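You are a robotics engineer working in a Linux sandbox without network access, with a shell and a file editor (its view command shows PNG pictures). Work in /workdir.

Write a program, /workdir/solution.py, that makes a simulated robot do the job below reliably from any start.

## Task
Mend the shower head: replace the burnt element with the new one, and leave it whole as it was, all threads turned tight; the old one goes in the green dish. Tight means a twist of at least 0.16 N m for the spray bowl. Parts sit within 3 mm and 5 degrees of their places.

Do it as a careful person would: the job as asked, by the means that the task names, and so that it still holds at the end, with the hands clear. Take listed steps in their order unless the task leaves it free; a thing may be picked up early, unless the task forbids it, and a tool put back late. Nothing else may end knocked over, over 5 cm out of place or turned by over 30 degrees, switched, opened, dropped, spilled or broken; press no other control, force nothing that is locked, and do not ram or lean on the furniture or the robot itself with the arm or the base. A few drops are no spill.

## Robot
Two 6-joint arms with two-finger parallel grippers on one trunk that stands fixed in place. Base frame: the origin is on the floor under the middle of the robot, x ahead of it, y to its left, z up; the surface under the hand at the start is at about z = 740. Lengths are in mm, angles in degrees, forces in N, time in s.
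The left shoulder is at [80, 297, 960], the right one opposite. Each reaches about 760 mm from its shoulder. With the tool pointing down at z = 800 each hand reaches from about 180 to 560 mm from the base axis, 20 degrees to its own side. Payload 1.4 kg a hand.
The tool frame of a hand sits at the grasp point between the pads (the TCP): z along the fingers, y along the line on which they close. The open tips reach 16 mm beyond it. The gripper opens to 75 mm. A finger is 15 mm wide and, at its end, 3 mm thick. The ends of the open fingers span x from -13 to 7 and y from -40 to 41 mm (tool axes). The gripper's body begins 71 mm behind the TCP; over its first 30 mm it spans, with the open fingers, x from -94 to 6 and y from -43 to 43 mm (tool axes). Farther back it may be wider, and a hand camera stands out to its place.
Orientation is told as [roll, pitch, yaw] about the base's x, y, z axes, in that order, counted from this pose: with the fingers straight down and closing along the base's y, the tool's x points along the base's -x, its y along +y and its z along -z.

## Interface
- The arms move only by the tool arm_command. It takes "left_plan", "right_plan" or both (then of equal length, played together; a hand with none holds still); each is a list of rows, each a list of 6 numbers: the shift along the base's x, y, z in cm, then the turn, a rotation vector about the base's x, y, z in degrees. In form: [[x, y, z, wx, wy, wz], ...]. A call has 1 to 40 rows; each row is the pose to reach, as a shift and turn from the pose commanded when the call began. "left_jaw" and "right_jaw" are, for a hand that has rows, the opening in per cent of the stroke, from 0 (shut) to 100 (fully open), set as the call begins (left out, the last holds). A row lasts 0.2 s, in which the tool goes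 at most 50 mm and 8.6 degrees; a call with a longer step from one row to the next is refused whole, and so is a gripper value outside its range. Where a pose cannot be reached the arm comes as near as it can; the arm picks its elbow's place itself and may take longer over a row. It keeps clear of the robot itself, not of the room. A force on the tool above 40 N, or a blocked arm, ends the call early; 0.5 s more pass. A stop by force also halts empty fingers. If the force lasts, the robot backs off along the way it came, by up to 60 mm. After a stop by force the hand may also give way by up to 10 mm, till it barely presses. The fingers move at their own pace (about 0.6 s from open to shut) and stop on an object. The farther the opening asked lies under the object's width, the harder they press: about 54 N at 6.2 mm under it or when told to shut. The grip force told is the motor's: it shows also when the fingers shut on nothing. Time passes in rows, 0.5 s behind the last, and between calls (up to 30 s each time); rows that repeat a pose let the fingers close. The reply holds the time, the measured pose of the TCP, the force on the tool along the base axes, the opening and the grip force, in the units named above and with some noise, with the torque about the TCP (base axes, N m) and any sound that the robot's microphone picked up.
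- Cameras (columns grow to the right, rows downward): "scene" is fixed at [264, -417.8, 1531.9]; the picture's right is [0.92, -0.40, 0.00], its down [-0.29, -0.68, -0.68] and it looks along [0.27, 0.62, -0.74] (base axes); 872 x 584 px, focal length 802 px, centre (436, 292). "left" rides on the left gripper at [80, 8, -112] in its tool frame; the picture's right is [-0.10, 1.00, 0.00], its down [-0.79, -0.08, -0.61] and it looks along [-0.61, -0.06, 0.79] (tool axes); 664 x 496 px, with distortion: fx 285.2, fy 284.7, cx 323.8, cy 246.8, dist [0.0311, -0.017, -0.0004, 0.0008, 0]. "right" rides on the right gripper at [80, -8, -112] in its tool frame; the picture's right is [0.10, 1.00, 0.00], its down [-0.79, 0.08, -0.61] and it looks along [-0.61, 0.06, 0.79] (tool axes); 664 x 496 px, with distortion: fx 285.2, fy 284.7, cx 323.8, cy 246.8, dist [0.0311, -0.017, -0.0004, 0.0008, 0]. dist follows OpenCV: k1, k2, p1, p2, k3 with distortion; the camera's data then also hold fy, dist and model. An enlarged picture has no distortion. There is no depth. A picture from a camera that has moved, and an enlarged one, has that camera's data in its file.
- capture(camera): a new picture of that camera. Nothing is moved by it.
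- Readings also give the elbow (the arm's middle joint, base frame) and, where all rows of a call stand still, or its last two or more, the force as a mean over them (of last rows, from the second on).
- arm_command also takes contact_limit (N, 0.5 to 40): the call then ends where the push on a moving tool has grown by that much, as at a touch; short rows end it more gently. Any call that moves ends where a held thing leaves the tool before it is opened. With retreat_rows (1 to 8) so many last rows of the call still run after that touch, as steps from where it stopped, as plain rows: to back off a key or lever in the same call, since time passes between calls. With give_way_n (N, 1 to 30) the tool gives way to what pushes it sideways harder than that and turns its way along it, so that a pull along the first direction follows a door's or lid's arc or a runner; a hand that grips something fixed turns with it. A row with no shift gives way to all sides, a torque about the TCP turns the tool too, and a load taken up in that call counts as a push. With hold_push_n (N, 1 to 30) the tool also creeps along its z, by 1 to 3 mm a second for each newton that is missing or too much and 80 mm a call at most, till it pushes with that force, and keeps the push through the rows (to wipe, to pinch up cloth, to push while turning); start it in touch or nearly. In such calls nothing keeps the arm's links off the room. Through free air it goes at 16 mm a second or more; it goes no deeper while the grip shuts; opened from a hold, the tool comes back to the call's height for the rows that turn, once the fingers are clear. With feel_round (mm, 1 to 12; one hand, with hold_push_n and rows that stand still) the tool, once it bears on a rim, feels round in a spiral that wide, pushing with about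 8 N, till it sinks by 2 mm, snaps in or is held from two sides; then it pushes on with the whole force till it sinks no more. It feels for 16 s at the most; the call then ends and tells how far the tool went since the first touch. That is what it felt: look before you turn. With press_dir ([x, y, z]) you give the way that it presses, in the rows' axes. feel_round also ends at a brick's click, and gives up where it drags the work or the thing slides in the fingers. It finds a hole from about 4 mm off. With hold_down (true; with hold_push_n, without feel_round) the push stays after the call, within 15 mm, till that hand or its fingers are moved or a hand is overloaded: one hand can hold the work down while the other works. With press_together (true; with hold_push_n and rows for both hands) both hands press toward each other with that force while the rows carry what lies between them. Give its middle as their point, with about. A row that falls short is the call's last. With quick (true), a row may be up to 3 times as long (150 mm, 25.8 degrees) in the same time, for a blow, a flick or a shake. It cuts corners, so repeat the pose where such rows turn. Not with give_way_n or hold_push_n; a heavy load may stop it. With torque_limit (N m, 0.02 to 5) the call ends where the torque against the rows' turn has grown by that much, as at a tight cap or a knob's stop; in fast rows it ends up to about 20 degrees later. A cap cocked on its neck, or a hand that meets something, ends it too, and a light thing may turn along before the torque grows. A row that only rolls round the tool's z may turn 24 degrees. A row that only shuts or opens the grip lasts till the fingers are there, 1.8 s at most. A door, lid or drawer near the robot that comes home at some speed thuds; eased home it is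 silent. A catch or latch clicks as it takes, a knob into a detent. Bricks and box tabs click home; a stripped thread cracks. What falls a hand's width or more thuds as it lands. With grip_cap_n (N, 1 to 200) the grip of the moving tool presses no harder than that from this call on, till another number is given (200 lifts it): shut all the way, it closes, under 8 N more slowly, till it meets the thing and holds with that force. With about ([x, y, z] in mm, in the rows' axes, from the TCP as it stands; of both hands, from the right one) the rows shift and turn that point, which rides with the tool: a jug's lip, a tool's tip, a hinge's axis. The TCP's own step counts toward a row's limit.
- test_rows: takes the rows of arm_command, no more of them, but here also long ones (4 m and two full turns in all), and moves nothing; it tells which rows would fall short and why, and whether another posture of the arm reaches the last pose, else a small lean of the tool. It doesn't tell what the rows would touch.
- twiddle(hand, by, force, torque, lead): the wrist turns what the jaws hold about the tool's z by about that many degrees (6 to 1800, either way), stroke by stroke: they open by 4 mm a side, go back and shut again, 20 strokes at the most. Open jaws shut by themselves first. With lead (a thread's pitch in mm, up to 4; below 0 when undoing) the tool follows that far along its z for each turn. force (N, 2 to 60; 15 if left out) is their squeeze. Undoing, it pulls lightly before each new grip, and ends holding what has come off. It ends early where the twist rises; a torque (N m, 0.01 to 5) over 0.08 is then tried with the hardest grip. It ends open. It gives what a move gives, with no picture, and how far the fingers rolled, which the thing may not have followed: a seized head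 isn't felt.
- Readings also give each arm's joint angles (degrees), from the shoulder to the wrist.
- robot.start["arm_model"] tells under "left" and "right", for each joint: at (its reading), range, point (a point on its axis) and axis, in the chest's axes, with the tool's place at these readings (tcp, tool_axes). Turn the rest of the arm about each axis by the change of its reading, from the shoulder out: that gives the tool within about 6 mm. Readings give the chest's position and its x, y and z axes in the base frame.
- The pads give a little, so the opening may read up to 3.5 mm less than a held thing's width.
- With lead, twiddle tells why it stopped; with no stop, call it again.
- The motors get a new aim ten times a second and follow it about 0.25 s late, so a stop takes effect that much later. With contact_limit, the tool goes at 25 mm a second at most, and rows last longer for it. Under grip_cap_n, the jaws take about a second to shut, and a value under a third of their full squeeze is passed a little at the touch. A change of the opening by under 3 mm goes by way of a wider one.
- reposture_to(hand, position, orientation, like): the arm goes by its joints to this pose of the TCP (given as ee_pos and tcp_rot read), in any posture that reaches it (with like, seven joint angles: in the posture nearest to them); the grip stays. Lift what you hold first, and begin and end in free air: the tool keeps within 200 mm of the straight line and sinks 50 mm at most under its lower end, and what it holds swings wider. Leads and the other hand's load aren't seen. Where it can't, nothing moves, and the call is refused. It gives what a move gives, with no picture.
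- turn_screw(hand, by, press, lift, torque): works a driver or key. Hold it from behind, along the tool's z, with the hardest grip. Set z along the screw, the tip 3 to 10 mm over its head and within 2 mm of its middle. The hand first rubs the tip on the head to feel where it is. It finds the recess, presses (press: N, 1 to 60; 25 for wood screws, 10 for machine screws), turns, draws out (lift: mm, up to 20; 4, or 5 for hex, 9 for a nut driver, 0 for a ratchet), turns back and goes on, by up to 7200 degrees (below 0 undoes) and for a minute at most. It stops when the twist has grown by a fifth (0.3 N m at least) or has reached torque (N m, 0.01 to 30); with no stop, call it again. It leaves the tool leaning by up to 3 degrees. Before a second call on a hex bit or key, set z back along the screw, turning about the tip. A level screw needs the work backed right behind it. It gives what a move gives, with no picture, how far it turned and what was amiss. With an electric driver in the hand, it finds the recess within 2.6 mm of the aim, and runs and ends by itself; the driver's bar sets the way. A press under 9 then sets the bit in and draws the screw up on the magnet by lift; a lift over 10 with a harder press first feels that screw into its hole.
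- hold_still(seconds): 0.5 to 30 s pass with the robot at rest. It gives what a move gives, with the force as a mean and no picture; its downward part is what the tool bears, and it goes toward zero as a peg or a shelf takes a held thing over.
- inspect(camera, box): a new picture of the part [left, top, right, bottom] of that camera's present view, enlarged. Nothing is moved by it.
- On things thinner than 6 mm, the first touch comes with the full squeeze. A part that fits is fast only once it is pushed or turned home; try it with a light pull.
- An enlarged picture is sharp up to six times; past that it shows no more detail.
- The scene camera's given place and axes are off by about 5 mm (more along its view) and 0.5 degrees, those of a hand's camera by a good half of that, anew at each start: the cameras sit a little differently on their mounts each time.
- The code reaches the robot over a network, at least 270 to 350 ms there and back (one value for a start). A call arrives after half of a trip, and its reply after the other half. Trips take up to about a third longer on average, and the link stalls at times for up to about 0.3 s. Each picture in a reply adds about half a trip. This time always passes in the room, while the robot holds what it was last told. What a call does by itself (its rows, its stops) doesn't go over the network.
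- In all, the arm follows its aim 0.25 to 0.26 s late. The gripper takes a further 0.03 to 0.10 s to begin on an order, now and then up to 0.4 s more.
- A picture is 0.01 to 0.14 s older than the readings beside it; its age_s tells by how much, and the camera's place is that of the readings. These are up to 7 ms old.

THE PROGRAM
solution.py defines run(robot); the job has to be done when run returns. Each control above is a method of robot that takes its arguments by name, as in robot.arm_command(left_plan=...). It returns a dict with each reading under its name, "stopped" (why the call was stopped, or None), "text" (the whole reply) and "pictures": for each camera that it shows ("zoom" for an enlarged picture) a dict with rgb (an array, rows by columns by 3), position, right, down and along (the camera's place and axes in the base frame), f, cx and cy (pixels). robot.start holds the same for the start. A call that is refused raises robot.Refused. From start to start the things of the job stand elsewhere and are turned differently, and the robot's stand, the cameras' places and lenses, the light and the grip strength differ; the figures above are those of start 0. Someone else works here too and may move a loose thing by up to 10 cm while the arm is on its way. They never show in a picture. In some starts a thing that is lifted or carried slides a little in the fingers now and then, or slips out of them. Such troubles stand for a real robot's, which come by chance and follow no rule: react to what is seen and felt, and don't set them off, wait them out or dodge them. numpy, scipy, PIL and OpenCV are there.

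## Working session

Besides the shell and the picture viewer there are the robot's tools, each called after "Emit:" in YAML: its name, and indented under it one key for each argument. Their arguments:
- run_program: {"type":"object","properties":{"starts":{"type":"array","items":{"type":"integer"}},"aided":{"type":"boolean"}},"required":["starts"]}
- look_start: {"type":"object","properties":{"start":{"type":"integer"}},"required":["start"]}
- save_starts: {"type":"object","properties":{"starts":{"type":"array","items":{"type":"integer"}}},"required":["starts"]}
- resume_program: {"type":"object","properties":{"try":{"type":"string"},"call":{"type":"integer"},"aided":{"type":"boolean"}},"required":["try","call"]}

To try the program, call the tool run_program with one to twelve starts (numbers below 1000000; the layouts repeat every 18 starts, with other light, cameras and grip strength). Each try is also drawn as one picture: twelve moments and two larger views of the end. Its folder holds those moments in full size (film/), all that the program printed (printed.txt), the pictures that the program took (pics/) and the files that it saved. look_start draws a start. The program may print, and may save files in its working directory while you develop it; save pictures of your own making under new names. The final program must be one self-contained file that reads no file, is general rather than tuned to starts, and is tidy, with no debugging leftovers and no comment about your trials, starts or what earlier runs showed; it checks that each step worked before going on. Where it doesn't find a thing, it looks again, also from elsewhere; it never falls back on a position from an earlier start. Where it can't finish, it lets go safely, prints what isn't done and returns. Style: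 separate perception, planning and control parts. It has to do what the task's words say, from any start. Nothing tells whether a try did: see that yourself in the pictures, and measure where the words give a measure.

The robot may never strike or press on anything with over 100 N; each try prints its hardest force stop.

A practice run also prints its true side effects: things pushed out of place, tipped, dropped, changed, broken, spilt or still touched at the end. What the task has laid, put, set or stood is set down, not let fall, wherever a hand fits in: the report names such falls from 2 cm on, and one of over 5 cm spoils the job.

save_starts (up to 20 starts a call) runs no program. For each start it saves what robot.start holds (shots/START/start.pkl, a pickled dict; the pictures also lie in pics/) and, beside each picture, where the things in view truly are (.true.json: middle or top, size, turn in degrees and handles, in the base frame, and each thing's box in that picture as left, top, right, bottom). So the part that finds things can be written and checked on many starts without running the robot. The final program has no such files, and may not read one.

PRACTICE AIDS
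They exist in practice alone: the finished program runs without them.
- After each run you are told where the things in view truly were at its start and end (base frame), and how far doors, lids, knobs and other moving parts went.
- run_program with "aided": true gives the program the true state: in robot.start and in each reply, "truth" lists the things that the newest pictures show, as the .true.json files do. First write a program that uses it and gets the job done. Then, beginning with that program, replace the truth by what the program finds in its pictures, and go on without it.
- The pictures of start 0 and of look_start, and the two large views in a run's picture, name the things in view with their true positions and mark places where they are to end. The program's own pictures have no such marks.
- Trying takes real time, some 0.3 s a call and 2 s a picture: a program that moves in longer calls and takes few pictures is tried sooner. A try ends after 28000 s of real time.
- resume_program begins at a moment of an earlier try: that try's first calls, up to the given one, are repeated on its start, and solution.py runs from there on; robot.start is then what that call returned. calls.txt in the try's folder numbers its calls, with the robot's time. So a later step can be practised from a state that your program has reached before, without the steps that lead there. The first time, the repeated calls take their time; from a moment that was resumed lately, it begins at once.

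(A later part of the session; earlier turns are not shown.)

```bash
cd /workdir && ls -la . src dev && wc -l src/*.py && cat build.py && cat src/a_geometry.py src/b_models.py src/b_parts.py
```

```text
.:
total 116
drwxr-xr-x  8 agent agent  4096 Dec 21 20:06 .
drwxr-xr-x 22 root  root   4096 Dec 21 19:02 ..
-rw-r--r--  1 agent agent   411 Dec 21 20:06 build.py
drwxr-xr-x  2 agent agent  4096 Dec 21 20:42 dev
-rw-r--r--  1 agent agent  1977 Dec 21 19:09 kin.py
-rw-r--r--  1 agent agent   703 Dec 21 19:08 mont.py
drwxr-xr-x  2 agent agent  4096 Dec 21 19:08 pics
drwxr-xr-x 22 agent agent  4096 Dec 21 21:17 runs
drwxr-xr-x 20 agent agent  4096 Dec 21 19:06 shots
-rw-r--r--  1 agent agent 70989 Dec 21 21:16 solution.py
drwxr-xr-x  2 agent agent  4096 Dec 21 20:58 src
drwxr-xr-x  3 agent agent  4096 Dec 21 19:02 start0

dev:
total 92
drwxr-xr-x 2 agent agent 4096 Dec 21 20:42 .
drwxr-xr-x 8 agent agent 4096 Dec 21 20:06 ..
-rw-r--r-- 1 agent agent  710 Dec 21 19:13 e1.py
-rw-r--r-- 1 agent agent  914 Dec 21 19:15 e2.py
-rw-r--r-- 1 agent agent  827 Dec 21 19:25 e3.py
-rw-r--r-- 1 agent agent  663 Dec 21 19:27 e4.py
-rw-r--r-- 1 agent agent 1006 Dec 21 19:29 e5.py
-rw-r--r-- 1 agent agent  492 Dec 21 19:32 e6.py
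-rw-r--r-- 1 agent agent 1036 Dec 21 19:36 e7.py
-rw-r--r-- 1 agent agent  784 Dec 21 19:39 e8.py
-rw-r--r-- 1 agent agent 1529 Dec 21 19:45 e9.py
-rw-r--r-- 1 agent agent 1923 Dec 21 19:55 fitdims.py
-rw-r--r-- 1 agent agent  942 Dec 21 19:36 ik.py
-rw-r--r-- 1 agent agent  694 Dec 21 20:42 ik2.py
-rw-r--r-- 1 agent agent 4746 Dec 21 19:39 lib0.py
-rw-r--r-- 1 agent agent  316 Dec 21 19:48 models0.py
-rw-r--r-- 1 agent agent 1610 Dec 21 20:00 pv.py
-rw-r--r-- 1 agent agent 4630 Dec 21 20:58 trace.py
-rw-r--r-- 1 agent agent  960 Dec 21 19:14 vu.py
-rw-r--r-- 1 agent agent  715 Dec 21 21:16 x1.py
-rw-r--r-- 1 agent agent 1304 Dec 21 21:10 x2.py

src:
total 80
drwxr-xr-x 2 agent agent  4096 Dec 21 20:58 .
drwxr-xr-x 8 agent agent  4096 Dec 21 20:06 ..
-rw-r--r-- 1 agent agent  2670 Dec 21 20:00 a_geometry.py
-rw-r--r-- 1 agent agent  3979 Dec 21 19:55 b_models.py
-rw-r--r-- 1 agent agent  3172 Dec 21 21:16 b_parts.py
-rw-r--r-- 1 agent agent 10398 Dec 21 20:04 c_view.py
-rw-r--r-- 1 agent agent  6341 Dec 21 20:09 d_find.py
-rw-r--r-- 1 agent agent  6501 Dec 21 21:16 e_plan.py
-rw-r--r-- 1 agent agent  8300 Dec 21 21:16 f_control.py
-rw-r--r-- 1 agent agent 10096 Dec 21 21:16 g_bench.py
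-rw-r--r-- 1 agent agent  7271 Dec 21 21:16 h_job.py
   93 src/a_geometry.py
   79 src/b_models.py
   56 src/b_parts.py
  202 src/c_view.py
  126 src/d_find.py
  135 src/e_plan.py
  185 src/f_control.py
  200 src/g_bench.py
  166 src/h_job.py
 1242 total
"""build.py [driver.py [state file]] : concatenates the sources into solution.py"""
import sys,glob
s=''.join(open(f).read() for f in sorted(glob.glob('/workdir/src/*.py')))
if len(sys.argv)>1:
    s+=open('/workdir/dev/trace.py').read()
    if len(sys.argv)>2: s+='STATE='+open(sys.argv[2]).read()+'\n'
    s+=open(sys.argv[1]).read()
open('/workdir/solution.py','w').write(s); compile(s,'solution.py','exec')
"""Mends the shower head: opens it, swaps the burnt element for the new one and closes it again.

The left hand does the work, guided by its own camera; the right hand holds the housing down.
Parts: geometry, models, perception, planning, control, the job. Units are mm, degrees and N.
"""
import itertools

import cv2
import numpy as np
from scipy.spatial import cKDTree
from scipy.spatial.transform import Rotation

# ======================================================================================
# Geometry
# ======================================================================================

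X, Y, Z = np.eye(3)
FINGERS_DOWN = np.diag([-1.0, 1.0, -1.0])


def unit(v):
    v = np.asarray(v, float)
    return v / np.maximum(np.linalg.norm(v, axis=-1, keepdims=True), 1e-12)


def turn(vector):
    """Rotation matrix of a rotation vector given in degrees."""
    return Rotation.from_rotvec(np.radians(vector)).as_matrix()


def turn_vector(matrix):
    return np.degrees(Rotation.from_matrix(matrix).as_rotvec())


def swing(a, b):
    """The smallest rotation that takes direction a to direction b."""
    return Rotation.align_vectors([unit(b)], [unit(a)])[0].as_matrix()


def angle_between(a, b):
    return float(np.degrees(np.arccos(np.clip(unit(a) @ unit(b), -1, 1))))


def heading(v):
    return float(np.degrees(np.arctan2(v[1], v[0])))


def wrap(angle, period=360.0):
    return (angle + period / 2) % period - period / 2


def flat(v):
    return np.asarray(v, float) * [1, 1, 0]


def attitude(yaw, lean=0.0, roll=0.0):
    """Tool axes: fingers lean from straight down towards the heading `yaw`, then roll."""
    return turn(Z * yaw) @ turn(-Y * lean) @ FINGERS_DOWN @ turn(Z * roll)


class Pose:
    """A rigid placement: axes R (columns) and origin p."""

    def __init__(self, p=(0, 0, 0), R=None):
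        self.p = np.array(p, float)
        self.R = np.eye(3) if R is None else np.array(R, float)

    def __matmul__(self, other):
        return Pose(self.at(other.p), self.R @ other.R)

    def inverse(self):
        return Pose(-self.p @ self.R, self.R.T)

    def at(self, points):
        return np.asarray(points, float) @ self.R.T + self.p

    def local(self, points):
        return (np.asarray(points, float) - self.p) @ self.R

    def shifted(self, d):
        return Pose(self.p + d, self.R)

    def turned(self, rotation, about=None):
        about = self.p if about is None else np.asarray(about, float)
        return Pose(about + rotation @ (self.p - about), rotation @ self.R)

    @property
    def axis(self):
        return self.R[:, 2]

    @property
    def yaw(self):
        return heading(self.R[:, 0])


# ======================================================================================
# Models: the shapes of the parts and of the hand
# ======================================================================================

ANY, INWARD, OUTWARD, ABOVE, BELOW = (0, 0), (-1, 0), (1, 0), (0, 1), (0, -1)


def ring(r, h, lighter=ANY, y=0.0):
    """A circular edge; `lighter` is the side on which it looks lighter."""
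    return r, h, lighter, y


def wall(r0, h0, r1, h1, lighter=ANY, y=0.0):
    """A round wall, of which the two sides of the outline show."""
    return r0, h0, r1, h1, lighter, y


class Shape:
    """A round part, in its own frame: origin at the middle of its foot, z along its axis.

    profile: its cut as (radius, height) corners, which hides what lies behind it.
    lines: straight edges, as (one end, other end, direction of the lighter side).
    """

    def __init__(self, profile=(), rings=(), walls=(), lines=()):
        self.profile = np.array(profile, float).reshape(-1, 2)
        self.rings, self.walls = list(rings), list(walls)
        self.lines = np.array(lines, float).reshape(-1, 3, 3)
        self.radius, self.height = self.profile.max(0) if len(self.profile) else (0.0, 0.0)

    def extended(self, rings=(), walls=(), lines=()):
        return Shape(self.profile, self.rings + list(rings), self.walls + list(walls), [*self.lines, *lines])

    def edges(self, eye, step):
        """Point, tangent and lighter side along all edges, as seen from `eye` (part's frame)."""
        found = []
        for r, h, (out, up), y in self.rings:
            a = np.linspace(0, 2 * np.pi, max(20, int(2 * np.pi * r / step)), endpoint=False)
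            radial = np.stack([np.cos(a), np.sin(a), 0 * a], 1)
            found.append((r * radial + [0, y, h], np.cross(Z, radial), out * radial + up * Z))
        lines = list(self.lines)
        for r0, h0, r1, h1, (out, _), y in self.walls:
            away = np.hypot(eye[0], eye[1] - y)
            cosine = (r0 + (r1 - r0) * (eye[2] - h0) / (h1 - h0)) / max(away, 1e-6)
            if abs(cosine) < 0.98:
                for side in (-1, 1):
                    a = np.arctan2(eye[1] - y, eye[0]) + side * np.arccos(cosine)
                    radial = np.array([np.cos(a), np.sin(a), 0])
                    lines.append((r0 * radial + [0, y, h0], r1 * radial + [0, y, h1], out * radial))
        for a, b, lighter in lines:
            n = max(3, int(np.linalg.norm(b - a) / step))
            points = a + np.outer((np.arange(n) + 0.5) / n, b - a)
            found.append((points, np.tile(unit(b - a), (n, 1)), np.tile(lighter, (n, 1))))
        return [np.concatenate(column) for column in zip(*found)]

    def hides(self, eye, points, grow=0.0):
        """Which points this part hides from `eye` (both in the part's frame)."""
        ray = points - eye
        end = 1 - 2.0 / np.linalg.norm(ray, axis=1)
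        hidden = np.zeros(len(points), bool)
        profile = self.profile + [grow - 0.15, 0]
        with np.errstate(divide="ignore", invalid="ignore"):
            for (r0, h0), (r1, h1) in zip(profile[:-1], profile[1:]):
                if h0 == h1:
                    t = (h0 - eye[2]) / ray[:, 2]
                    r = np.linalg.norm(eye[:2] + t[:, None] * ray[:, :2], axis=1)
                    hidden |= (t > 0) & (t < end) & (r >= min(r0, r1) - grow) & (r <= max(r0, r1))
                    continue
                slope = (r1 - r0) / (h1 - h0)
                r_eye, r_ray = r0 + slope * (eye[2] - h0), slope * ray[:, 2]
                a = ray[:, 0] ** 2 + ray[:, 1] ** 2 - r_ray ** 2
                b = ray[:, :2] @ eye[:2] - r_eye * r_ray
                root = np.sqrt(b * b - a * (eye[:2] @ eye[:2] - r_eye ** 2))
                for t in ((-b - root) / a, (-b + root) / a):
                    h = eye[2] + t * ray[:, 2]
                    hidden |= (t > 0) & (t < end) & (h >= min(h0, h1) - grow) & (h <= max(h0, h1) + grow)
        return hidden


BOARD_TOP = 752.0
WORK_AREA = np.array([[230.0, -480.0], [730.0, 680.0]])
BOARD_SPAN = np.array([[-110.0, -360.0], [230.0, 360.0]])   # from the housing; x along its handle

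RIM, FLOOR, SOCKET_TOP = 45.0, 30.0, 39.0                   # heights in the housing
PIN_OFFSET, PIN_LENGTH = 9.0, 8.0
ELEMENT_SEAT = SOCKET_TOP - PIN_LENGTH
THREAD_PITCH, THREAD_LENGTH = 3.0, 7.5
FINGERTIP = 16.0                                            # beyond the tool's origin
FACE, BOWL_SEAT = 56.0, 36.0                                # the bowl's face; its foot when tight

HOUSING = Shape(
    [(0, 0), (52, 0), (52, RIM), (46.8, RIM), (46.8, FLOOR), (23.4, FLOOR), (23.4, SOCKET_TOP), (0, SOCKET_TOP)],
    rings=[ring(52, RIM, INWARD), ring(46.8, RIM, OUTWARD), ring(52, 30.2, ABOVE), ring(53.1, 26.8, (1, -1)),
           ring(23.4, SOCKET_TOP), ring(23.4, FLOOR, OUTWARD)],
    walls=[wall(52, 30.2, 52, RIM, INWARD), wall(23.4, FLOOR, 23.4, SOCKET_TOP, OUTWARD)])
HOUSING_SIDE = HOUSING.extended(rings=[ring(52, 0, ABOVE)], walls=[wall(52, 2, 52, 26, INWARD)])
SOCKET = HOUSING.extended(rings=[ring(2.5, SOCKET_TOP, OUTWARD, y) for y in (-PIN_OFFSET, PIN_OFFSET)])

CHAMBER = Shape([(0, 0), (27, 0), (27, 56), (0, 56)],
                rings=[ring(27, 0), ring(27, 56), ring(7, 56, OUTWARD)], walls=[wall(27, 0, 27, 56)])

ELEMENT = Shape([(0, 8), (16, 8), (16, 13), (14, 13), (14, 38), (16, 38), (16, 49), (0, 49)],
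                rings=[ring(16, 8), ring(16, 13), ring(16, 38), ring(15.9, 49)],
                walls=[wall(16, 8, 16, 13), wall(14, 15, 14, 37), wall(16, 38, 16, 48.5)])

BOWL = Shape([(0, 0), (56, 0), (56, 14), (47, 52), (46.5, FACE), (16.5, FACE), (16.5, 72), (0, 72)],
             rings=[ring(56, 0), ring(46.5, FACE), ring(43.5, FACE, OUTWARD), ring(16.5, FACE, OUTWARD),
                    ring(16.5, 72)],
             walls=[wall(56, 0, 56, 14, INWARD), wall(56, 14, 47, 52, INWARD), wall(16.5, FACE, 16.5, 72, OUTWARD)])
NOZZLES = np.array([turn(Z * 360 * k / n) @ [r, 0, FACE]
                    for r, n in ((23, 24), (29, 30), (35, 36), (40, 42)) for k in range(n)])
NOZZLE_PERIOD = 60.0


def finger_outline(width):
    """The edges of both fingers against what lies behind them, in the tool frame."""
    lines = []
    for side in (-1, 1):
        def at(x, thickness, z):
            return x, side * (width / 2 + thickness), z
        lines += [(at(6, 0.4, 14.9), at(6, 1.8, 14.9), Z),
                  (at(6, 3.4, 13), at(6, 6.8, -6), side * Y),
                  (at(6, 8.8, -14), at(6, 18.85, -38), side * Y),
                  (at(-11.8, 0.2, 8), at(-38.3, 1.8, -22), -side * Y)]
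    return Shape(lines=lines)


def hand_hulls(width):
    """Convex hulls (tool frame) of what the hand's own camera sees of the hand."""
    tip = [(7, -1, 16), (7, 3.5, 16), (-7, -1, 17), (7, 8.5, -10), (-29, -1, -10), (7, -1, -10)]
    root = [(7, 8.5, -10), (-29, -1, -10), (7, -1, -10), (7, 27, -50), (7, 27, -70), (7, -1, -70), (-80, -1, -52)]
    hulls = [(np.array(part) + [0, width / 2, 0]) * [1, side, 1] for part in (tip, root) for side in (-1, 1)]
    return hulls + [np.array(list(itertools.product((-94, 7), (-60, 60), (-60, -100))), float)]
```

```bash
cd /workdir && cat src/c_view.py src/d_find.py
```

```text
# ======================================================================================
# Perception
# ======================================================================================

def camera_of(picture):
    u, _, vt = np.linalg.svd(np.stack([picture["right"], picture["down"], picture["along"]], 1))
    return Pose(picture["position"], u @ vt)


class View:
    """One picture without distortion, with its camera. `hulls` are bodies that block the sight."""

    def __init__(self, picture, hulls=(), camera=None):
        rgb = np.ascontiguousarray(picture["rgb"])
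        self.f = float(picture["f"])
        self.centre = np.array([picture["cx"], picture["cy"]], float) - 0.5
        if picture.get("dist") is not None:
            lens = np.array([[self.f, 0, self.centre[0]], [0, picture["fy"], self.centre[1]], [0, 0, 1]])
            plain = lens.copy()
            plain[1, 1] = self.f
            rgb = cv2.undistort(rgb, lens, np.asarray(picture["dist"], float), None, plain)
        self.camera = camera or camera_of(picture)
        self.rgb = rgb
        self.size = np.array(rgb.shape[1::-1])
        self.tone = np.log(cv2.GaussianBlur(rgb.astype(np.float32), (0, 0), 0.9) + 25)
        self.blocked = np.zeros(rgb.shape[:2], np.uint8)
        for hull in hulls:
            outline = cv2.convexHull(np.clip(self.project(hull), -2e4, 2e4).astype(np.int32))
            cv2.fillConvexPoly(self.blocked, outline, 1)

    def project(self, points):
        q = self.camera.local(points)
        return self.centre + self.f * q[..., :2] / np.maximum(q[..., 2:], 1.0)

    def rays(self, pixels):
        q = (np.asarray(pixels, float) - self.centre) / self.f
        return unit(np.concatenate([q, np.ones_like(q[..., :1])], -1) @ self.camera.R.T)

    def on_plane(self, pixels, point, normal=Z):
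        """Where the rays of these pixels meet a plane."""
        rays = self.rays(pixels)
        return self.camera.p + rays * (((point - self.camera.p) @ normal) / (rays @ normal))[..., None]

    def scale(self, point):
        """Pixels per mm at a point."""
        return self.f / max(self.camera.local(point)[2], 1.0)

    def shows(self, pixels, border=2):
        inside = np.all((pixels >= border) & (pixels < self.size - 1 - border), axis=-1)
        at = np.clip(np.round(pixels), 0, self.size - 1).astype(int)
        return inside & (self.blocked[at[..., 1], at[..., 0]] == 0)

    @staticmethod
    def sample(image, pixels):
        grid = np.asarray(pixels, np.float32).reshape(len(pixels), -1, 2)
        values = cv2.remap(image, grid, None, cv2.INTER_LINEAR, borderMode=cv2.BORDER_REPLICATE)
        return values.reshape(np.shape(pixels)[:-1] + image.shape[2:])


class Fit:
    """A pose found in a picture, and the share of the model's edges that were met there."""

    def __init__(self, pose, share=0.0, count=0):
        self.pose, self.share, self.count = pose, share, count


def visible_edges(view, shape, pose, others=(), clip=True):
    """The part's edge points that should show (in its frame) with their pixels and normals.

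    Where the lighter side is known (`signed`), the normal points to it.
    """
    eye = pose.local(view.camera.p)
    points, tangents, lighter = shape.edges(eye, max(6.0 / view.scale(pose.p), 0.5))
    world = pose.at(points)
    keep = ~shape.hides(eye, points)
    for other, place in others:
        keep &= ~other.hides(place.local(view.camera.p), place.local(world), grow=1.0)
    pixels = view.project(world)
    normals = unit(view.project(pose.at(points + 0.1 * tangents)) - pixels)[:, ::-1] * [1, -1]
    side = np.sum((view.project(pose.at(points + 0.1 * lighter)) - pixels) * normals, 1)
    normals[side < 0] *= -1
    if clip:
        keep &= view.shows(pixels)
    return points[keep], pixels[keep], normals[keep], np.any(lighter != 0, 1)[keep]


def nearest_edges(view, pixels, normals, signed, reach):
    """For each point: the offset (px) along its normal to the likeliest edge, and its contrast."""
    steps = np.arange(-int(reach) - 3, int(reach) + 4)
    across = normals[:, ::-1] * [1, -1]
    grid = (pixels[:, None, None] + steps[None, :, None, None] * normals[:, None, None]
            + np.array([-2, 0, 2])[None, None, :, None] * across[:, None, None])
    line = view.sample(view.tone, grid).mean(2)
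    change = line[:, 2:] - line[:, :-2]
    rise = np.linalg.norm(change, axis=2)
    before, here, after = rise[:, :-2], rise[:, 1:-1], rise[:, 2:]
    offsets = steps[2:-2]
    merit = np.sqrt(np.minimum(here, 0.5)) * np.exp(-(offsets / (reach + 1.0)) ** 2)
    merit *= (here >= before) & (here > after) & (~signed[:, None] | (change[:, 1:-1].sum(2) > 0))
    rows, best = np.arange(len(pixels)), merit.argmax(1)
    a, b, c = before[rows, best], here[rows, best], after[rows, best]
    between = np.clip(0.5 * (a - c) / np.minimum(a - 2 * b + c, -1e-6), -0.5, 0.5)
    return offsets[best] + between, b * (merit[rows, best] > 0)


def solve_pose(view, pose, points, targets, normals, trust, spread, prior, sway):
    """Moves the pose so that its points meet their target pixels, along the given normals.

    sway: how far the position (mm), the tilt and the spin (degrees) may lie from `prior`.
    Returns the pose and what each point misses by (px).
    """
    stiffness = 1.0 / np.array([sway[0]] * 3 + [sway[1], sway[1], sway[2]]) ** 2
    middle = Z * points[:, 2].mean()
    for _ in range(3):
        world = pose.at(points)
        miss = np.sum((targets - view.project(world)) * normals, 1)
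        q = view.camera.local(world)
        pull = np.column_stack([normals, -np.sum(normals * q[:, :2], 1) / q[:, 2]]) * (view.f / q[:, 2:])
        pull = pull @ view.camera.R.T @ pose.R
        slope = np.hstack([pull, np.radians(np.cross(points - middle, pull))])
        weight = trust / (1 + (miss / spread) ** 2) ** 2 / 4.0
        drift = np.r_[pose.local(prior.at(middle)) - middle, turn_vector(pose.R.T @ prior.R)]
        step = np.linalg.solve(slope.T @ (slope * weight[:, None]) + np.diag(stiffness),
                               slope.T @ (weight * miss) + stiffness * drift)
        pose = pose.turned(turn(pose.R @ step[3:]), pose.at(middle)).shifted(pose.R @ step[:3])
    return pose, np.sum((targets - view.project(pose.at(points))) * normals, 1)


def refine(view, shape, pose, others=(), reach=3.0, prior=None, sway=(20.0, 5.0, 0.01)):
    """Moves the pose, which may be `reach` mm off, till the model's edges lie on the picture's."""
    prior = prior or pose
    scale = view.scale(pose.at(Z * shape.height / 2))
    fit = Fit(pose)
    for span in np.geomspace(max(reach * scale, 3.0), 2.5, 6):
        points, pixels, normals, signed = visible_edges(view, shape, pose, others)
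        if len(points) < 12:
            return Fit(pose)
        offsets, contrast = nearest_edges(view, pixels, normals, signed, span)
        trust = np.clip((contrast - 0.025) / 0.1, 0, 1)
        pose, miss = solve_pose(view, pose, points, pixels + offsets[:, None] * normals, normals,
                                trust, 0.3 * span, prior, sway)
        met = trust * (np.abs(miss) < max(1.0, 0.3 * scale))
        fit = Fit(pose, float(met.mean()), float(met.sum()))
    return fit


def edge_maps(view, shrink):
    """How strongly an edge shows at or next to each pixel, for 16 directions of its lighter side."""
    tone = cv2.resize(view.tone, None, fx=1 / shrink, fy=1 / shrink, interpolation=cv2.INTER_AREA)
    gx, gy = (cv2.Sobel(tone, cv2.CV_32F, *order) / 4 for order in ((1, 0), (0, 1)))
    xx, xy, yy = (gx * gx).sum(2), (gx * gy).sum(2), (gy * gy).sum(2)
    strength = np.clip((np.sqrt(xx + yy) - 0.03) / 0.2, 0, 1)
    strength *= 1 - cv2.resize(view.blocked, tone.shape[1::-1], interpolation=cv2.INTER_NEAREST)
    direction = 0.5 * np.arctan2(2 * xy, xx - yy)
    gx, gy = gx.sum(2), gy.sum(2)
    maps = []
    for a in np.arange(16) * np.pi / 8:
        match = strength * np.cos(direction - a) ** 8 * (gx * np.cos(a) + gy * np.sin(a) > 0)
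        match = cv2.GaussianBlur(cv2.dilate(match.astype(np.float32), np.ones((3, 3))), (0, 0), 0.8)
        maps.append(match - 0.5 * cv2.blur(match, (15, 15)))
    return maps + [np.maximum(maps[k], maps[k - 8]) for k in range(16)]


def search(view, shape, guesses, reach, others=(), keep=4):
    """Slides the outline of each guessed pose over the picture; returns the best poses."""
    centre = guesses[0].at(Z * shape.height / 2)
    shrink = max(1.0, view.scale(centre) * max(shape.radius, 20) / 45)
    n = int(np.clip(reach * view.scale(centre) / shrink, 2, 150))
    maps = [np.pad(m, 2 * n) for m in edge_maps(view, shrink)]
    found = []
    for guess in guesses:
        _, pixels, normals, signed = visible_edges(view, shape, guess, others, clip=False)
        cells = np.round((pixels + 0.5) / shrink - 0.5).astype(int) + n
        bins = np.round(np.arctan2(normals[:, 1], normals[:, 0]) * 8 / np.pi).astype(int) % 16 + 16 * ~signed
        score = np.zeros((2 * n + 1, 2 * n + 1), np.float32)
        for (x, y), k in zip(cells, bins):
            window = maps[k][max(y, 0):y + 2 * n + 1, max(x, 0):x + 2 * n + 1]
            if min(x, y) >= 0 and window.shape == score.shape:
                score += window
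        score /= max(len(cells), 1)
        middle = guess.at(Z * shape.height / 2)
        sight = middle - view.camera.p
        for _ in range(2):
            y, x = np.unravel_index(score.argmax(), score.shape)
            ray = view.rays(view.project(middle) + shrink * np.array([x - n, y - n]))
            moved = guess.shifted(ray * view.f / view.scale(middle) / (ray @ view.camera.axis) - sight)
            found.append((float(score[y, x]), moved))
            score[max(y - 4, 0):y + 5, max(x - 4, 0):x + 5] = -1
    found.sort(key=lambda item: -item[0])
    return [pose for _, pose in found[:keep]]


def locate(view, shape, guess, reach, others=(), sway=(20.0, 5.0, 0.01)):
    """Finds a part that lies within `reach` mm of the guess."""
    sight = unit(guess.at(Z * shape.height / 2) - view.camera.p)
    depths = np.linspace(-1, 1, 5) * min(reach, 15.0)
    starts = search(view, shape, [guess.shifted(sight * d) for d in depths], reach, others)
    fits = [refine(view, shape, start, others, 3.0, guess, sway) for start in starts]
    best = max(fits, key=lambda fit: fit.count)
    return refine(view, shape, best.pose, others, 1.5, guess, sway)


def dark_spots(view, size):
    """Pixel centres of small dark spots, about `size` pixels across."""
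    grey = cv2.GaussianBlur(view.rgb.astype(np.float32).mean(2), (0, 0), 0.6)
    kernel = cv2.getStructuringElement(cv2.MORPH_ELLIPSE, (int(size * 1.2) * 2 + 3,) * 2)
    ground = cv2.morphologyEx(grey, cv2.MORPH_CLOSE, kernel)
    depth = (ground - grey) / (ground + 10)
    count, labels, stats, _ = cv2.connectedComponentsWithStats((depth > 0.18).astype(np.uint8))
    rows, columns = np.indices(grey.shape)
    mass, x, y = (np.bincount(labels.ravel(), (depth * term).ravel(), count) for term in (1, columns, rows))
    fits = (stats[:, 4] > 0.12 * size ** 2) & (stats[:, 2:4].max(1) < 2.2 * size + 2)
    spots = np.column_stack([x, y])[fits] / mass[fits, None]
    return spots[view.shows(spots)]


def fit_nozzles(view, pose):
    """Sharpens a bowl's pose, its spin included (up to the pattern's period), on its nozzles."""
    scale = view.scale(pose.at(Z * FACE))
    spots = dark_spots(view, 2.2 * scale)
    if len(spots) < 25:
        return Fit(pose)
    tree = cKDTree(spots)
    on_face = pose.local(view.on_plane(spots, pose.at(Z * FACE), pose.axis))
    on_face = on_face[np.abs(np.hypot(on_face[:, 0], on_face[:, 1]) - 32) < 14, :2]
    pattern = cKDTree(NOZZLES[:, :2])
    shifts = np.array(list(itertools.product(np.linspace(-2.4, 2.4, 7), repeat=2)))
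    trials = []
    for spin in np.arange(-0.5, 0.5, 1 / 40) * NOZZLE_PERIOD:
        gaps = pattern.query((on_face - shifts[:, None]) @ turn(Z * spin)[:2, :2])[0]
        score = np.exp(-gaps ** 2 / 1.5).sum(1)
        trials.append((score.max(), spin, shifts[score.argmax()]))
    best = Fit(pose)
    for _, spin, shift in sorted(trials, key=lambda trial: -trial[0])[:4]:
        trial = pose @ Pose([*shift, 0], turn(Z * spin))
        open_ = view.shows(view.project(trial.at(NOZZLES))) & ~BOWL.hides(trial.local(view.camera.p), NOZZLES, 0.5)
        points = NOZZLES[open_]
        if len(points) < 25:
            continue
        for spread in (1.0, 0.7, 0.4, 0.25):
            nearest = spots[tree.query(view.project(trial.at(points)))[1]]
            trial, miss = solve_pose(view, trial, np.repeat(points, 2, 0), np.repeat(nearest, 2, 0),
                                     np.tile(np.eye(2), (len(points), 1)), 1.0, spread * scale, trial, (20, 10, 10))
        met = np.linalg.norm(miss.reshape(-1, 2), axis=1) < max(0.25 * scale, 0.6)
        if met.sum() > best.count:
            best = Fit(trial, float(met.mean()), float(met.sum()))
    return best


def is_blue(tone):
    return (tone[..., 2] - tone[..., 0] > 0.38) & (tone[..., 2] - tone[..., 1] > 0.12)


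def is_red(tone):
    warm, yellow = tone[..., 0] - tone[..., 1], tone[..., 1] - tone[..., 2]
    return (warm > 0.42) & (warm - yellow > 0.32)


def is_green(tone):
    return (tone[..., 1] - tone[..., 0] > 0.08) & (2 * tone[..., 1] - tone[..., 0] - tone[..., 2] > 0.33)


def is_wood(tone):
    return (tone[..., 0] - tone[..., 2] > 0.45) & (tone[..., 1] - tone[..., 2] > 0.25) & (tone[..., 0] > 4.7)


def patches(view, colour, height, least):
    """Middles of the patches of a colour (over `least` mm square), laid at a height; largest first."""
    mask = (colour(view.tone) & (view.blocked == 0)).astype(np.uint8)
    _, _, stats, middles = cv2.connectedComponentsWithStats(cv2.morphologyEx(mask, cv2.MORPH_OPEN, np.ones((2, 2))))
    found = []
    for pixels, middle in zip(stats[1:, 4], middles[1:]):
        if view.rays(middle)[2] < -0.05:
            point = view.on_plane(middle, Z * height)
            area = pixels / view.scale(point) ** 2
            if area > least and np.all((point[:2] > WORK_AREA[0]) & (point[:2] < WORK_AREA[1])):
                found.append((area, point))
    return [point for _, point in sorted(found, key=lambda item: -item[0])]


def at_height(view, pose, shape, height):
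    """Slides a pose along the line of sight till its middle lies at a height."""
    middle = pose.at(Z * shape.height / 2)
    return pose.shifted(view.on_plane(view.project(middle), Z * height) - middle)


def find_handle(view, bowl):
    """The heading of the white handle under the screwed-on bowl, or None."""
    headings = np.arange(0, 360, 2.0)
    plumb = Pose(bowl.p, swing(Z, bowl.axis))
    white = np.median(view.sample(view.tone, view.project(plumb.at(0.95 * NOZZLES + Z * 2.8))), 0)

    def whiteness(across):
        strip = np.array([[r, y, 22 - BOWL_SEAT] for r in np.arange(66, 110, 4) for y in across], float)
        points = np.concatenate([strip @ turn(Z * a).T for a in headings])
        pixels, eye = view.project(plumb.at(points)), plumb.local(view.camera.p)
        seen = view.shows(pixels) & ~BOWL.hides(eye, points, 4)
        seen &= ~HOUSING.hides(eye + Z * BOWL_SEAT, points + Z * BOWL_SEAT, 4)
        tone = view.sample(view.tone, pixels) - white
        return (seen & (tone.min(1) > -0.4) & (np.ptp(tone, axis=1) < 0.25)).reshape(len(headings), -1).mean(1)

    score = whiteness((-5, 0, 5)) - whiteness((-32, 32))
    if score.max() < 0.35:
        return None
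    offsets = wrap(headings - headings[score.argmax()])
    near = (np.abs(offsets) < 16) & (score > 0)
    return headings[score.argmax()] + np.average(offsets[near], weights=score[near])


def find_dish(view, near, reach):
    """The dish's pose (origin on its floor) within `reach` of a point, or None."""
    cell = 3.0
    span = np.arange(-reach - 90, reach + 90.1, cell)
    ground = np.stack(np.broadcast_arrays(near[0] + span, near[1] + span[:, None], BOARD_TOP + 16), -1)
    pixels = view.project(ground)
    seen = view.shows(pixels) & (view.camera.local(ground)[..., 2] > 20)
    vote = (seen * np.where(is_green(view.sample(view.tone, pixels)), 1, -1)).astype(np.float32)
    square = np.stack(np.meshgrid(*[np.arange(-30, 31) * cell] * 2), -1)
    best = (0.0, None)
    for yaw in np.arange(0, 90, 7.5):
        inside = np.linalg.norm(np.maximum(np.abs(square @ turn(Z * yaw)[:2, :2]) - 40, 0), axis=-1) < 15
        score = cv2.matchTemplate(vote, inside.astype(np.float32), cv2.TM_CCORR) / inside.sum()
        row, column = np.unravel_index(score.argmax(), score.shape)
        if score.max() > best[0]:
            best = (score.max(), Pose([*ground[row + 30, column + 30, :2], BOARD_TOP + 4], turn(Z * yaw)))
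    return Fit(best[1], best[0])
```

```bash
cd /workdir && cat src/e_plan.py src/f_control.py
```

```text
# ======================================================================================
# Planning
# ======================================================================================

ARM_BASES = {"left": np.array([60.0, 300.0, 960.0]), "right": np.array([60.0, -300.0, 960.0])}
UPPER_ARM, FOREARM = 264.0, 252.2
PAD = np.array([0.0, 0.0, 8.0])        # the point of the tool frame that goes onto a part's axis


def bearing(side, point):
    return heading(np.asarray(point) - ARM_BASES[side])


def tool_yaw(side, tool):
    """The heading of a tool pose, within half a turn of the arm's own."""
    return bearing(side, tool.p) + wrap(heading(tool.R[:, 1]) - 90 - bearing(side, tool.p))


def joint_margin(side, tool):
    """How far the arm stays from its nearest limit (mm of reach or degrees of a wrist joint)."""
    wrist = tool.at([-43.9, 0, -166.3])
    out = unit(flat(wrist - ARM_BASES[side]))
    across = np.cross(Z, out)
    pointing = unit(tool.axis - (tool.axis @ across) * across)
    span = wrist - 73.7 * pointing - ARM_BASES[side] - 20 * out
    length = min(np.linalg.norm(span), UPPER_ARM + FOREARM - 0.01)
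    bend = np.arccos(np.clip((FOREARM ** 2 + length ** 2 - UPPER_ARM ** 2) / (2 * FOREARM * length), -1, 1))
    pitch = np.degrees(np.arctan2(span[2], span @ out) - bend - np.arctan2(pointing[2], pointing @ out)) - 14.15
    sideways = np.degrees(np.arcsin(tool.axis @ across))
    roll = angle_between(across - (across @ tool.axis) * tool.axis, tool.R[:, 1])
    return min(UPPER_ARM + FOREARM - np.linalg.norm(span), span @ out - 90,
               88 - abs(wrap(pitch)), 88 - abs(sideways), 118 - roll)


def grasp_pose(point, yaw, lean, roll=0.0):
    """The tool pose that has the pads at a point."""
    axes = attitude(yaw, lean, roll)
    return Pose(point - axes @ PAD, axes)


class Body:
    """The hand and its load as upright pegs: a point of the tool frame, a radius and a depth."""

    def __init__(self, width, load=None, grip=None):
        finger = [(0, 2, 11, 7), (-10, 4, -10, 16), (-5, 13, -50, 15), (-45, 13, -50, 18), (-78, 10, -60, 16)]
        balls = [(x, side * (width / 2 + y), z, r) for x, y, z, r in finger for side in (-1, 1)]
        balls += [(87, 0, -121, 24), (40, 0, -121, 12), (-20, 0, -100, 36), (-65, 0, -100, 36), (-44, 0, -166, 45)]
        self.balls = np.array(balls, float)
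        self.load, self.grip = load, grip

    def pegs(self, tool):
        """Rows of x, y, lowest z and radius."""
        radii = self.balls[:, 3]
        pegs = np.column_stack([tool.at(self.balls[:, :3]) - np.outer(radii, Z), radii])
        if self.load:
            pegs = np.vstack([pegs, load_pegs(self.load, tool @ self.grip)])
        return pegs


def load_pegs(shape, pose):
    droop = shape.radius * np.hypot(*pose.axis[:2])
    return np.array([[*(pose.at(Z * h) - Z * droop), shape.radius] for h in (0, shape.height)])


class Obstacles:
    """What stands on the board, as upright posts (x, y, top, radius), and the card behind it."""

    def __init__(self, posts=(), board=None):
        self.posts = np.array(posts, float).reshape(-1, 4)
        self.board = board

    def gaps(self, pegs):
        """Sideways and upward gaps between each peg and each post."""
        apart = np.linalg.norm(pegs[:, None, :2] - self.posts[:, :2], axis=2)
        return apart - pegs[:, None, 3] - self.posts[:, 3], pegs[:, None, 2] - self.posts[:, 2]

    def clearance(self, pegs):
        room = np.maximum(*self.gaps(pegs)).min(initial=100.0)
        if self.board:
            room = min(room, (BOARD_SPAN[1, 0] + 15 - self.board.local(pegs[:, :3])[:, 0] - pegs[:, 3]).min())
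        return room

    def lift(self, pegs, margin):
        """How far the pegs must rise to keep the margin from the board and from all posts."""
        sideways, upward = self.gaps(pegs)
        return margin - min(upward[sideways < margin + 10].min(initial=1e3), pegs[:, 2].min() - BOARD_TOP)


def between(side, start, goal, fractions):
    """Poses on the way from start to goal; the wrist turns the way that its joints allow."""
    yaws = [tool_yaw(side, pose) for pose in (start, goal)]
    first, last = (turn(-Z * yaw) @ pose.R for yaw, pose in zip(yaws, (start, goal)))
    rest = turn_vector(last @ first.T)
    return [Pose(start.p + f * (goal.p - start.p),
                 turn(Z * (yaws[0] + f * (yaws[1] - yaws[0]))) @ turn(f * rest) @ first) for f in fractions]


def route(side, start, goal, body, obstacles, margin):
    """The lowest way over the obstacles: straight up, across and straight down, as needed."""
    sweep = np.linalg.norm(flat(goal.p - start.p)) + 2.5 * np.linalg.norm(turn_vector(goal.R @ start.R.T))
    poses = between(side, start, goal, np.linspace(0, 1, int(sweep / 12) + 2))
    needed = np.array([pose.p[2] + obstacles.lift(body.pegs(pose), margin) for pose in poses])
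    steps = np.arange(len(poses))
    needed[0], needed[-1] = max(needed[0], start.p[2]), max(needed[-1], goal.p[2])
    sloped = (needed - 14.0 * np.maximum(np.abs(steps[:, None] - steps) - 1, 0)).max(1)
    heights = np.maximum(sloped, np.minimum(np.maximum.accumulate(needed), np.maximum.accumulate(needed[::-1])[::-1]))
    return [pose.shifted(Z * (z - pose.p[2])) for pose, z in zip(poses, heights)] + [goal]


def paced(start, poses, step, angle):
    """Poses along a way at an even pace: at most `step` mm and `angle` degrees apart."""
    way = [start] + list(poses)
    turns = [turn_vector(b.R @ a.R.T) for a, b in zip(way, way[1:])]
    costs = [max(np.linalg.norm(b.p - a.p) / step, np.linalg.norm(w) / angle, 1e-6)
             for a, b, w in zip(way, way[1:], turns)]
    marks = np.r_[0, np.cumsum(costs)]
    result = []
    for mark in np.linspace(0, marks[-1], int(np.ceil(marks[-1])) + 1)[1:]:
        k = min(np.searchsorted(marks, mark) - 1, len(costs) - 1)
        f = (mark - marks[k]) / costs[k]
        result.append(Pose(way[k].p + f * (way[k + 1].p - way[k].p), turn(f * turns[k]) @ way[k].R))
    return result


def ease(side, poses, body, obstacles):
    """A merit of a set of tool poses: negative if one is out of reach or touches something."""
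    reach = min(joint_margin(side, pose) for pose in poses) - 6
    room = min(obstacles.clearance(body.pegs(pose)) for pose in poses) - 4
    return min(reach, room) if min(reach, room) < 0 else np.sqrt(min(reach, 40)) + np.sqrt(min(room, 25))


def yaws_around(side, point, spread=115):
    return bearing(side, point) + np.arange(-spread, spread + 1, 5.0)


# ======================================================================================
# Control
# ======================================================================================

FULL_OPENING = 75.0
BRISK, STEADY, GENTLE = (30.0, 7.0), (16.0, 5.0), (6.0, 3.0)      # mm and degrees a row
HOP = 12.0


class Trouble(Exception):
    """A step that didn't work."""


class Lost(Trouble):
    """A part is no longer where it was expected, in the hand or on the board."""


class Rig:
    """The link to the robot, with its latest readings."""

    def __init__(self, robot):
        self.robot = robot
        self.readings = dict(robot.start)
        self.wide = {name: View(picture) for name, picture in robot.start["pictures"].items()}

    def call(self, control, **arguments):
        try:
            reply = getattr(self.robot, control)(**arguments)
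        except self.robot.Refused as refusal:
            raise Trouble(f"{control} was refused: {refusal}") from refusal
        self.readings.update(reply)
        return reply

    def picture(self, name, point=None, radius=None):
        """A camera's whole picture, or an enlarged one of a ball (in the camera's frame)."""
        if point is None:
            return self.call("capture", camera=name)["pictures"][name]
        wide, depth = self.wide[name], max(point[2], 40.0)
        half = wide.size / 2 * np.clip(2 * wide.f * radius / depth / wide.size[1], 1 / 6, 1)
        middle = np.clip(wide.centre + wide.f * point[:2] / depth, half, wide.size - half)
        box = [int(round(edge)) for edge in (*(middle - half), *(middle + half))]
        return self.call("inspect", camera=name, box=box)["pictures"]["zoom"]


class SceneCamera:
    def __init__(self, rig):
        self.rig = rig

    def look(self, point=None, radius=None):
        local = None if point is None else self.rig.wide["scene"].camera.local(point)
        return View(self.rig.picture("scene", local, radius))


class Hand:
    """One arm with its gripper and camera.

    The joints read a few degrees off, so poses are levelled by `tilt`, which is taken from
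    upright parts that the camera sees, and the camera's place is set right on the fingers.
    """

    def __init__(self, rig, side):
        self.rig, self.side = rig, side
        self.tilt = np.eye(3)
        self.eye = self.mount = self.pose.inverse() @ rig.wide[side].camera
        self.load = self.grip = None
        self.heard = ""

    def reading(self, name):
        return self.rig.readings[f"{self.side}_{name}"]

    @property
    def pose(self):
        axes = Rotation.from_euler("xyz", self.reading("tcp_rot"), degrees=True).as_matrix()
        return Pose(self.reading("ee_pos"), self.tilt @ axes @ FINGERS_DOWN)

    @property
    def yaw(self):
        """The heading of the fingers, counted the way that the wrist can turn."""
        return tool_yaw(self.side, self.pose)

    @property
    def width(self):
        return float(self.reading("width"))

    @property
    def body(self):
        return Body(self.width, self.load and self.load.shape, self.grip)

    def look(self, point=None, radius=None, masked=True):
        local = None if point is None else (self.pose @ self.eye).local(point)
        picture = self.rig.picture(self.side, local, radius)
        tool = camera_of(picture) @ self.mount.inverse()
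        self.rig.readings[f"{self.side}_ee_pos"] = tool.p
        self.rig.readings[f"{self.side}_tcp_rot"] = Rotation.from_matrix(tool.R @ FINGERS_DOWN).as_euler("xyz", True)
        hulls = [self.pose.at(hull) for hull in hand_hulls(self.width)] if masked else []
        return View(picture, hulls, self.pose @ self.eye)

    def calibrate(self):
        """Finds where the camera really sits, from the outline of the open fingers."""
        view = self.look(self.pose.at(Z * -12), 50, masked=False)
        fit = locate(view, finger_outline(FULL_OPENING), self.pose, 8, sway=(4, 0.05, 0.05))
        if fit.share > 0.6:
            self.eye = fit.pose.inverse() @ view.camera
        return fit.share > 0.6

    def level(self, upright, *others):
        """Takes a part that stands upright as the plumb line; returns the poses set right."""
        correction = swing(upright.axis, Z)
        self.tilt = correction @ self.tilt
        return [pose.turned(correction, self.pose.p) for pose in (upright, *others)]

    def play(self, poses, origin=None, **options):
        """Plays poses as rows, counted from `origin` (the present pose). Returns why it stopped."""
        origin = origin or self.pose
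        self.heard = ""
        for first in range(0, len(poses), 40):
            rows = [[*map(float, (pose.p - origin.p) / 10), *map(float, turn_vector(pose.R @ origin.R.T))]
                    for pose in poses[first:first + 40]]
            reply = self.rig.call("arm_command", **{f"{self.side}_plan": rows}, **options)
            self.heard += "".join(line for line in reply["text"].splitlines() if line.startswith("heard"))
            if reply["stopped"]:
                return reply["stopped"]
            origin = poses[first:first + 40][-1]
        return None

    def follow(self, *legs, pace=STEADY, origin=None, opening=None, **options):
        """Goes along legs, each a list of poses, at an even pace and comes to rest."""
        if opening is not None:
            options[f"{self.side}_jaw"] = float(np.clip(100 * opening / FULL_OPENING, 0, 100))
        rows = [origin or self.pose]
        for leg in legs:
            rows += paced(rows[-1], leg, *pace)
        stop = self.play(rows[1:] + rows[-1:], origin, **options)
        if self.load and self.width < self.load.width - 8:
            part, self.load = self.load, None
            part.lose(self.pose @ self.grip)
            raise Lost(f"the {part.name} slipped out of the fingers")
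        return stop

    def hop(self, goal, *before, pace=GENTLE, **options):
        """Goes to a pose nearby, always with the same descent: the joints' friction then acts alike."""
        up = HOP * unit(Z - 0.25 * unit(flat(goal.p - ARM_BASES[self.side])))
        start = before[-1][-1] if before else self.pose
        rise = [start.shifted(Z * max(goal.p[2] + up[2] - start.p[2], 0))]
        descent = [[goal.shifted(up * share)] for share in (1, 0.55, 0.25, 0.1, 0)]
        return self.follow(*before, rise, *descent, pace=pace, **options)

    def shift(self, offset, pace=GENTLE, **options):
        return self.follow([self.pose.shifted(offset)], pace=pace, **options)

    def travel(self, goal, obstacles, margin=25.0, pace=BRISK, opening=None):
        """Goes to a pose over whatever stands in the way."""
        body = self.body if opening is None else Body(max(opening, self.width))
        stop = self.follow(route(self.side, self.pose, goal, body, obstacles, margin), pace=pace, opening=opening)
        if stop and np.linalg.norm(self.pose.p - goal.p) > 25:
            raise Trouble(f"the {self.side} hand was stopped on its way: {stop}")

    def turn_along(self, way, share, rise, **options):
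        """Turns the hand round a knob along the first share of a rehearsed way, rising meanwhile."""
        poses = []
        for f in np.linspace(0, share * (len(way) - 1), 40):
            k = min(int(f), len(way) - 2)
            a, b = way[k], way[k + 1]
            axes = turn((f - k) * turn_vector(b.R @ a.R.T)) @ a.R
            pad = a.at(PAD) + (f - k) * (b.at(PAD) - a.at(PAD)) + Z * rise * f / (len(way) - 1)
            poses.append(Pose(pad - axes @ PAD, axes))
        return self.follow(poses[1:], origin=poses[0], **options)

    def upright_at(self, foot, yaw):
        """The tool pose that holds the load upright with its foot at a point."""
        held = self.pose @ self.grip
        return Pose(foot, turn(Z * (yaw - self.yaw)) @ swing(held.axis, Z) @ held.R) @ self.grip.inverse()

    def open(self, opening):
        self.load = None
        self.follow([self.pose], opening=opening)

    def close(self, force):
        self.follow([self.pose], opening=0, grip_cap_n=float(force))

    def press(self, force, seconds=1.0, **options):
        """Creeps straight down till the tool pushes with a force."""
        return self.play([self.pose] * int(seconds * 5), hold_push_n=float(force), press_dir=[0, 0, -1], **options)
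```

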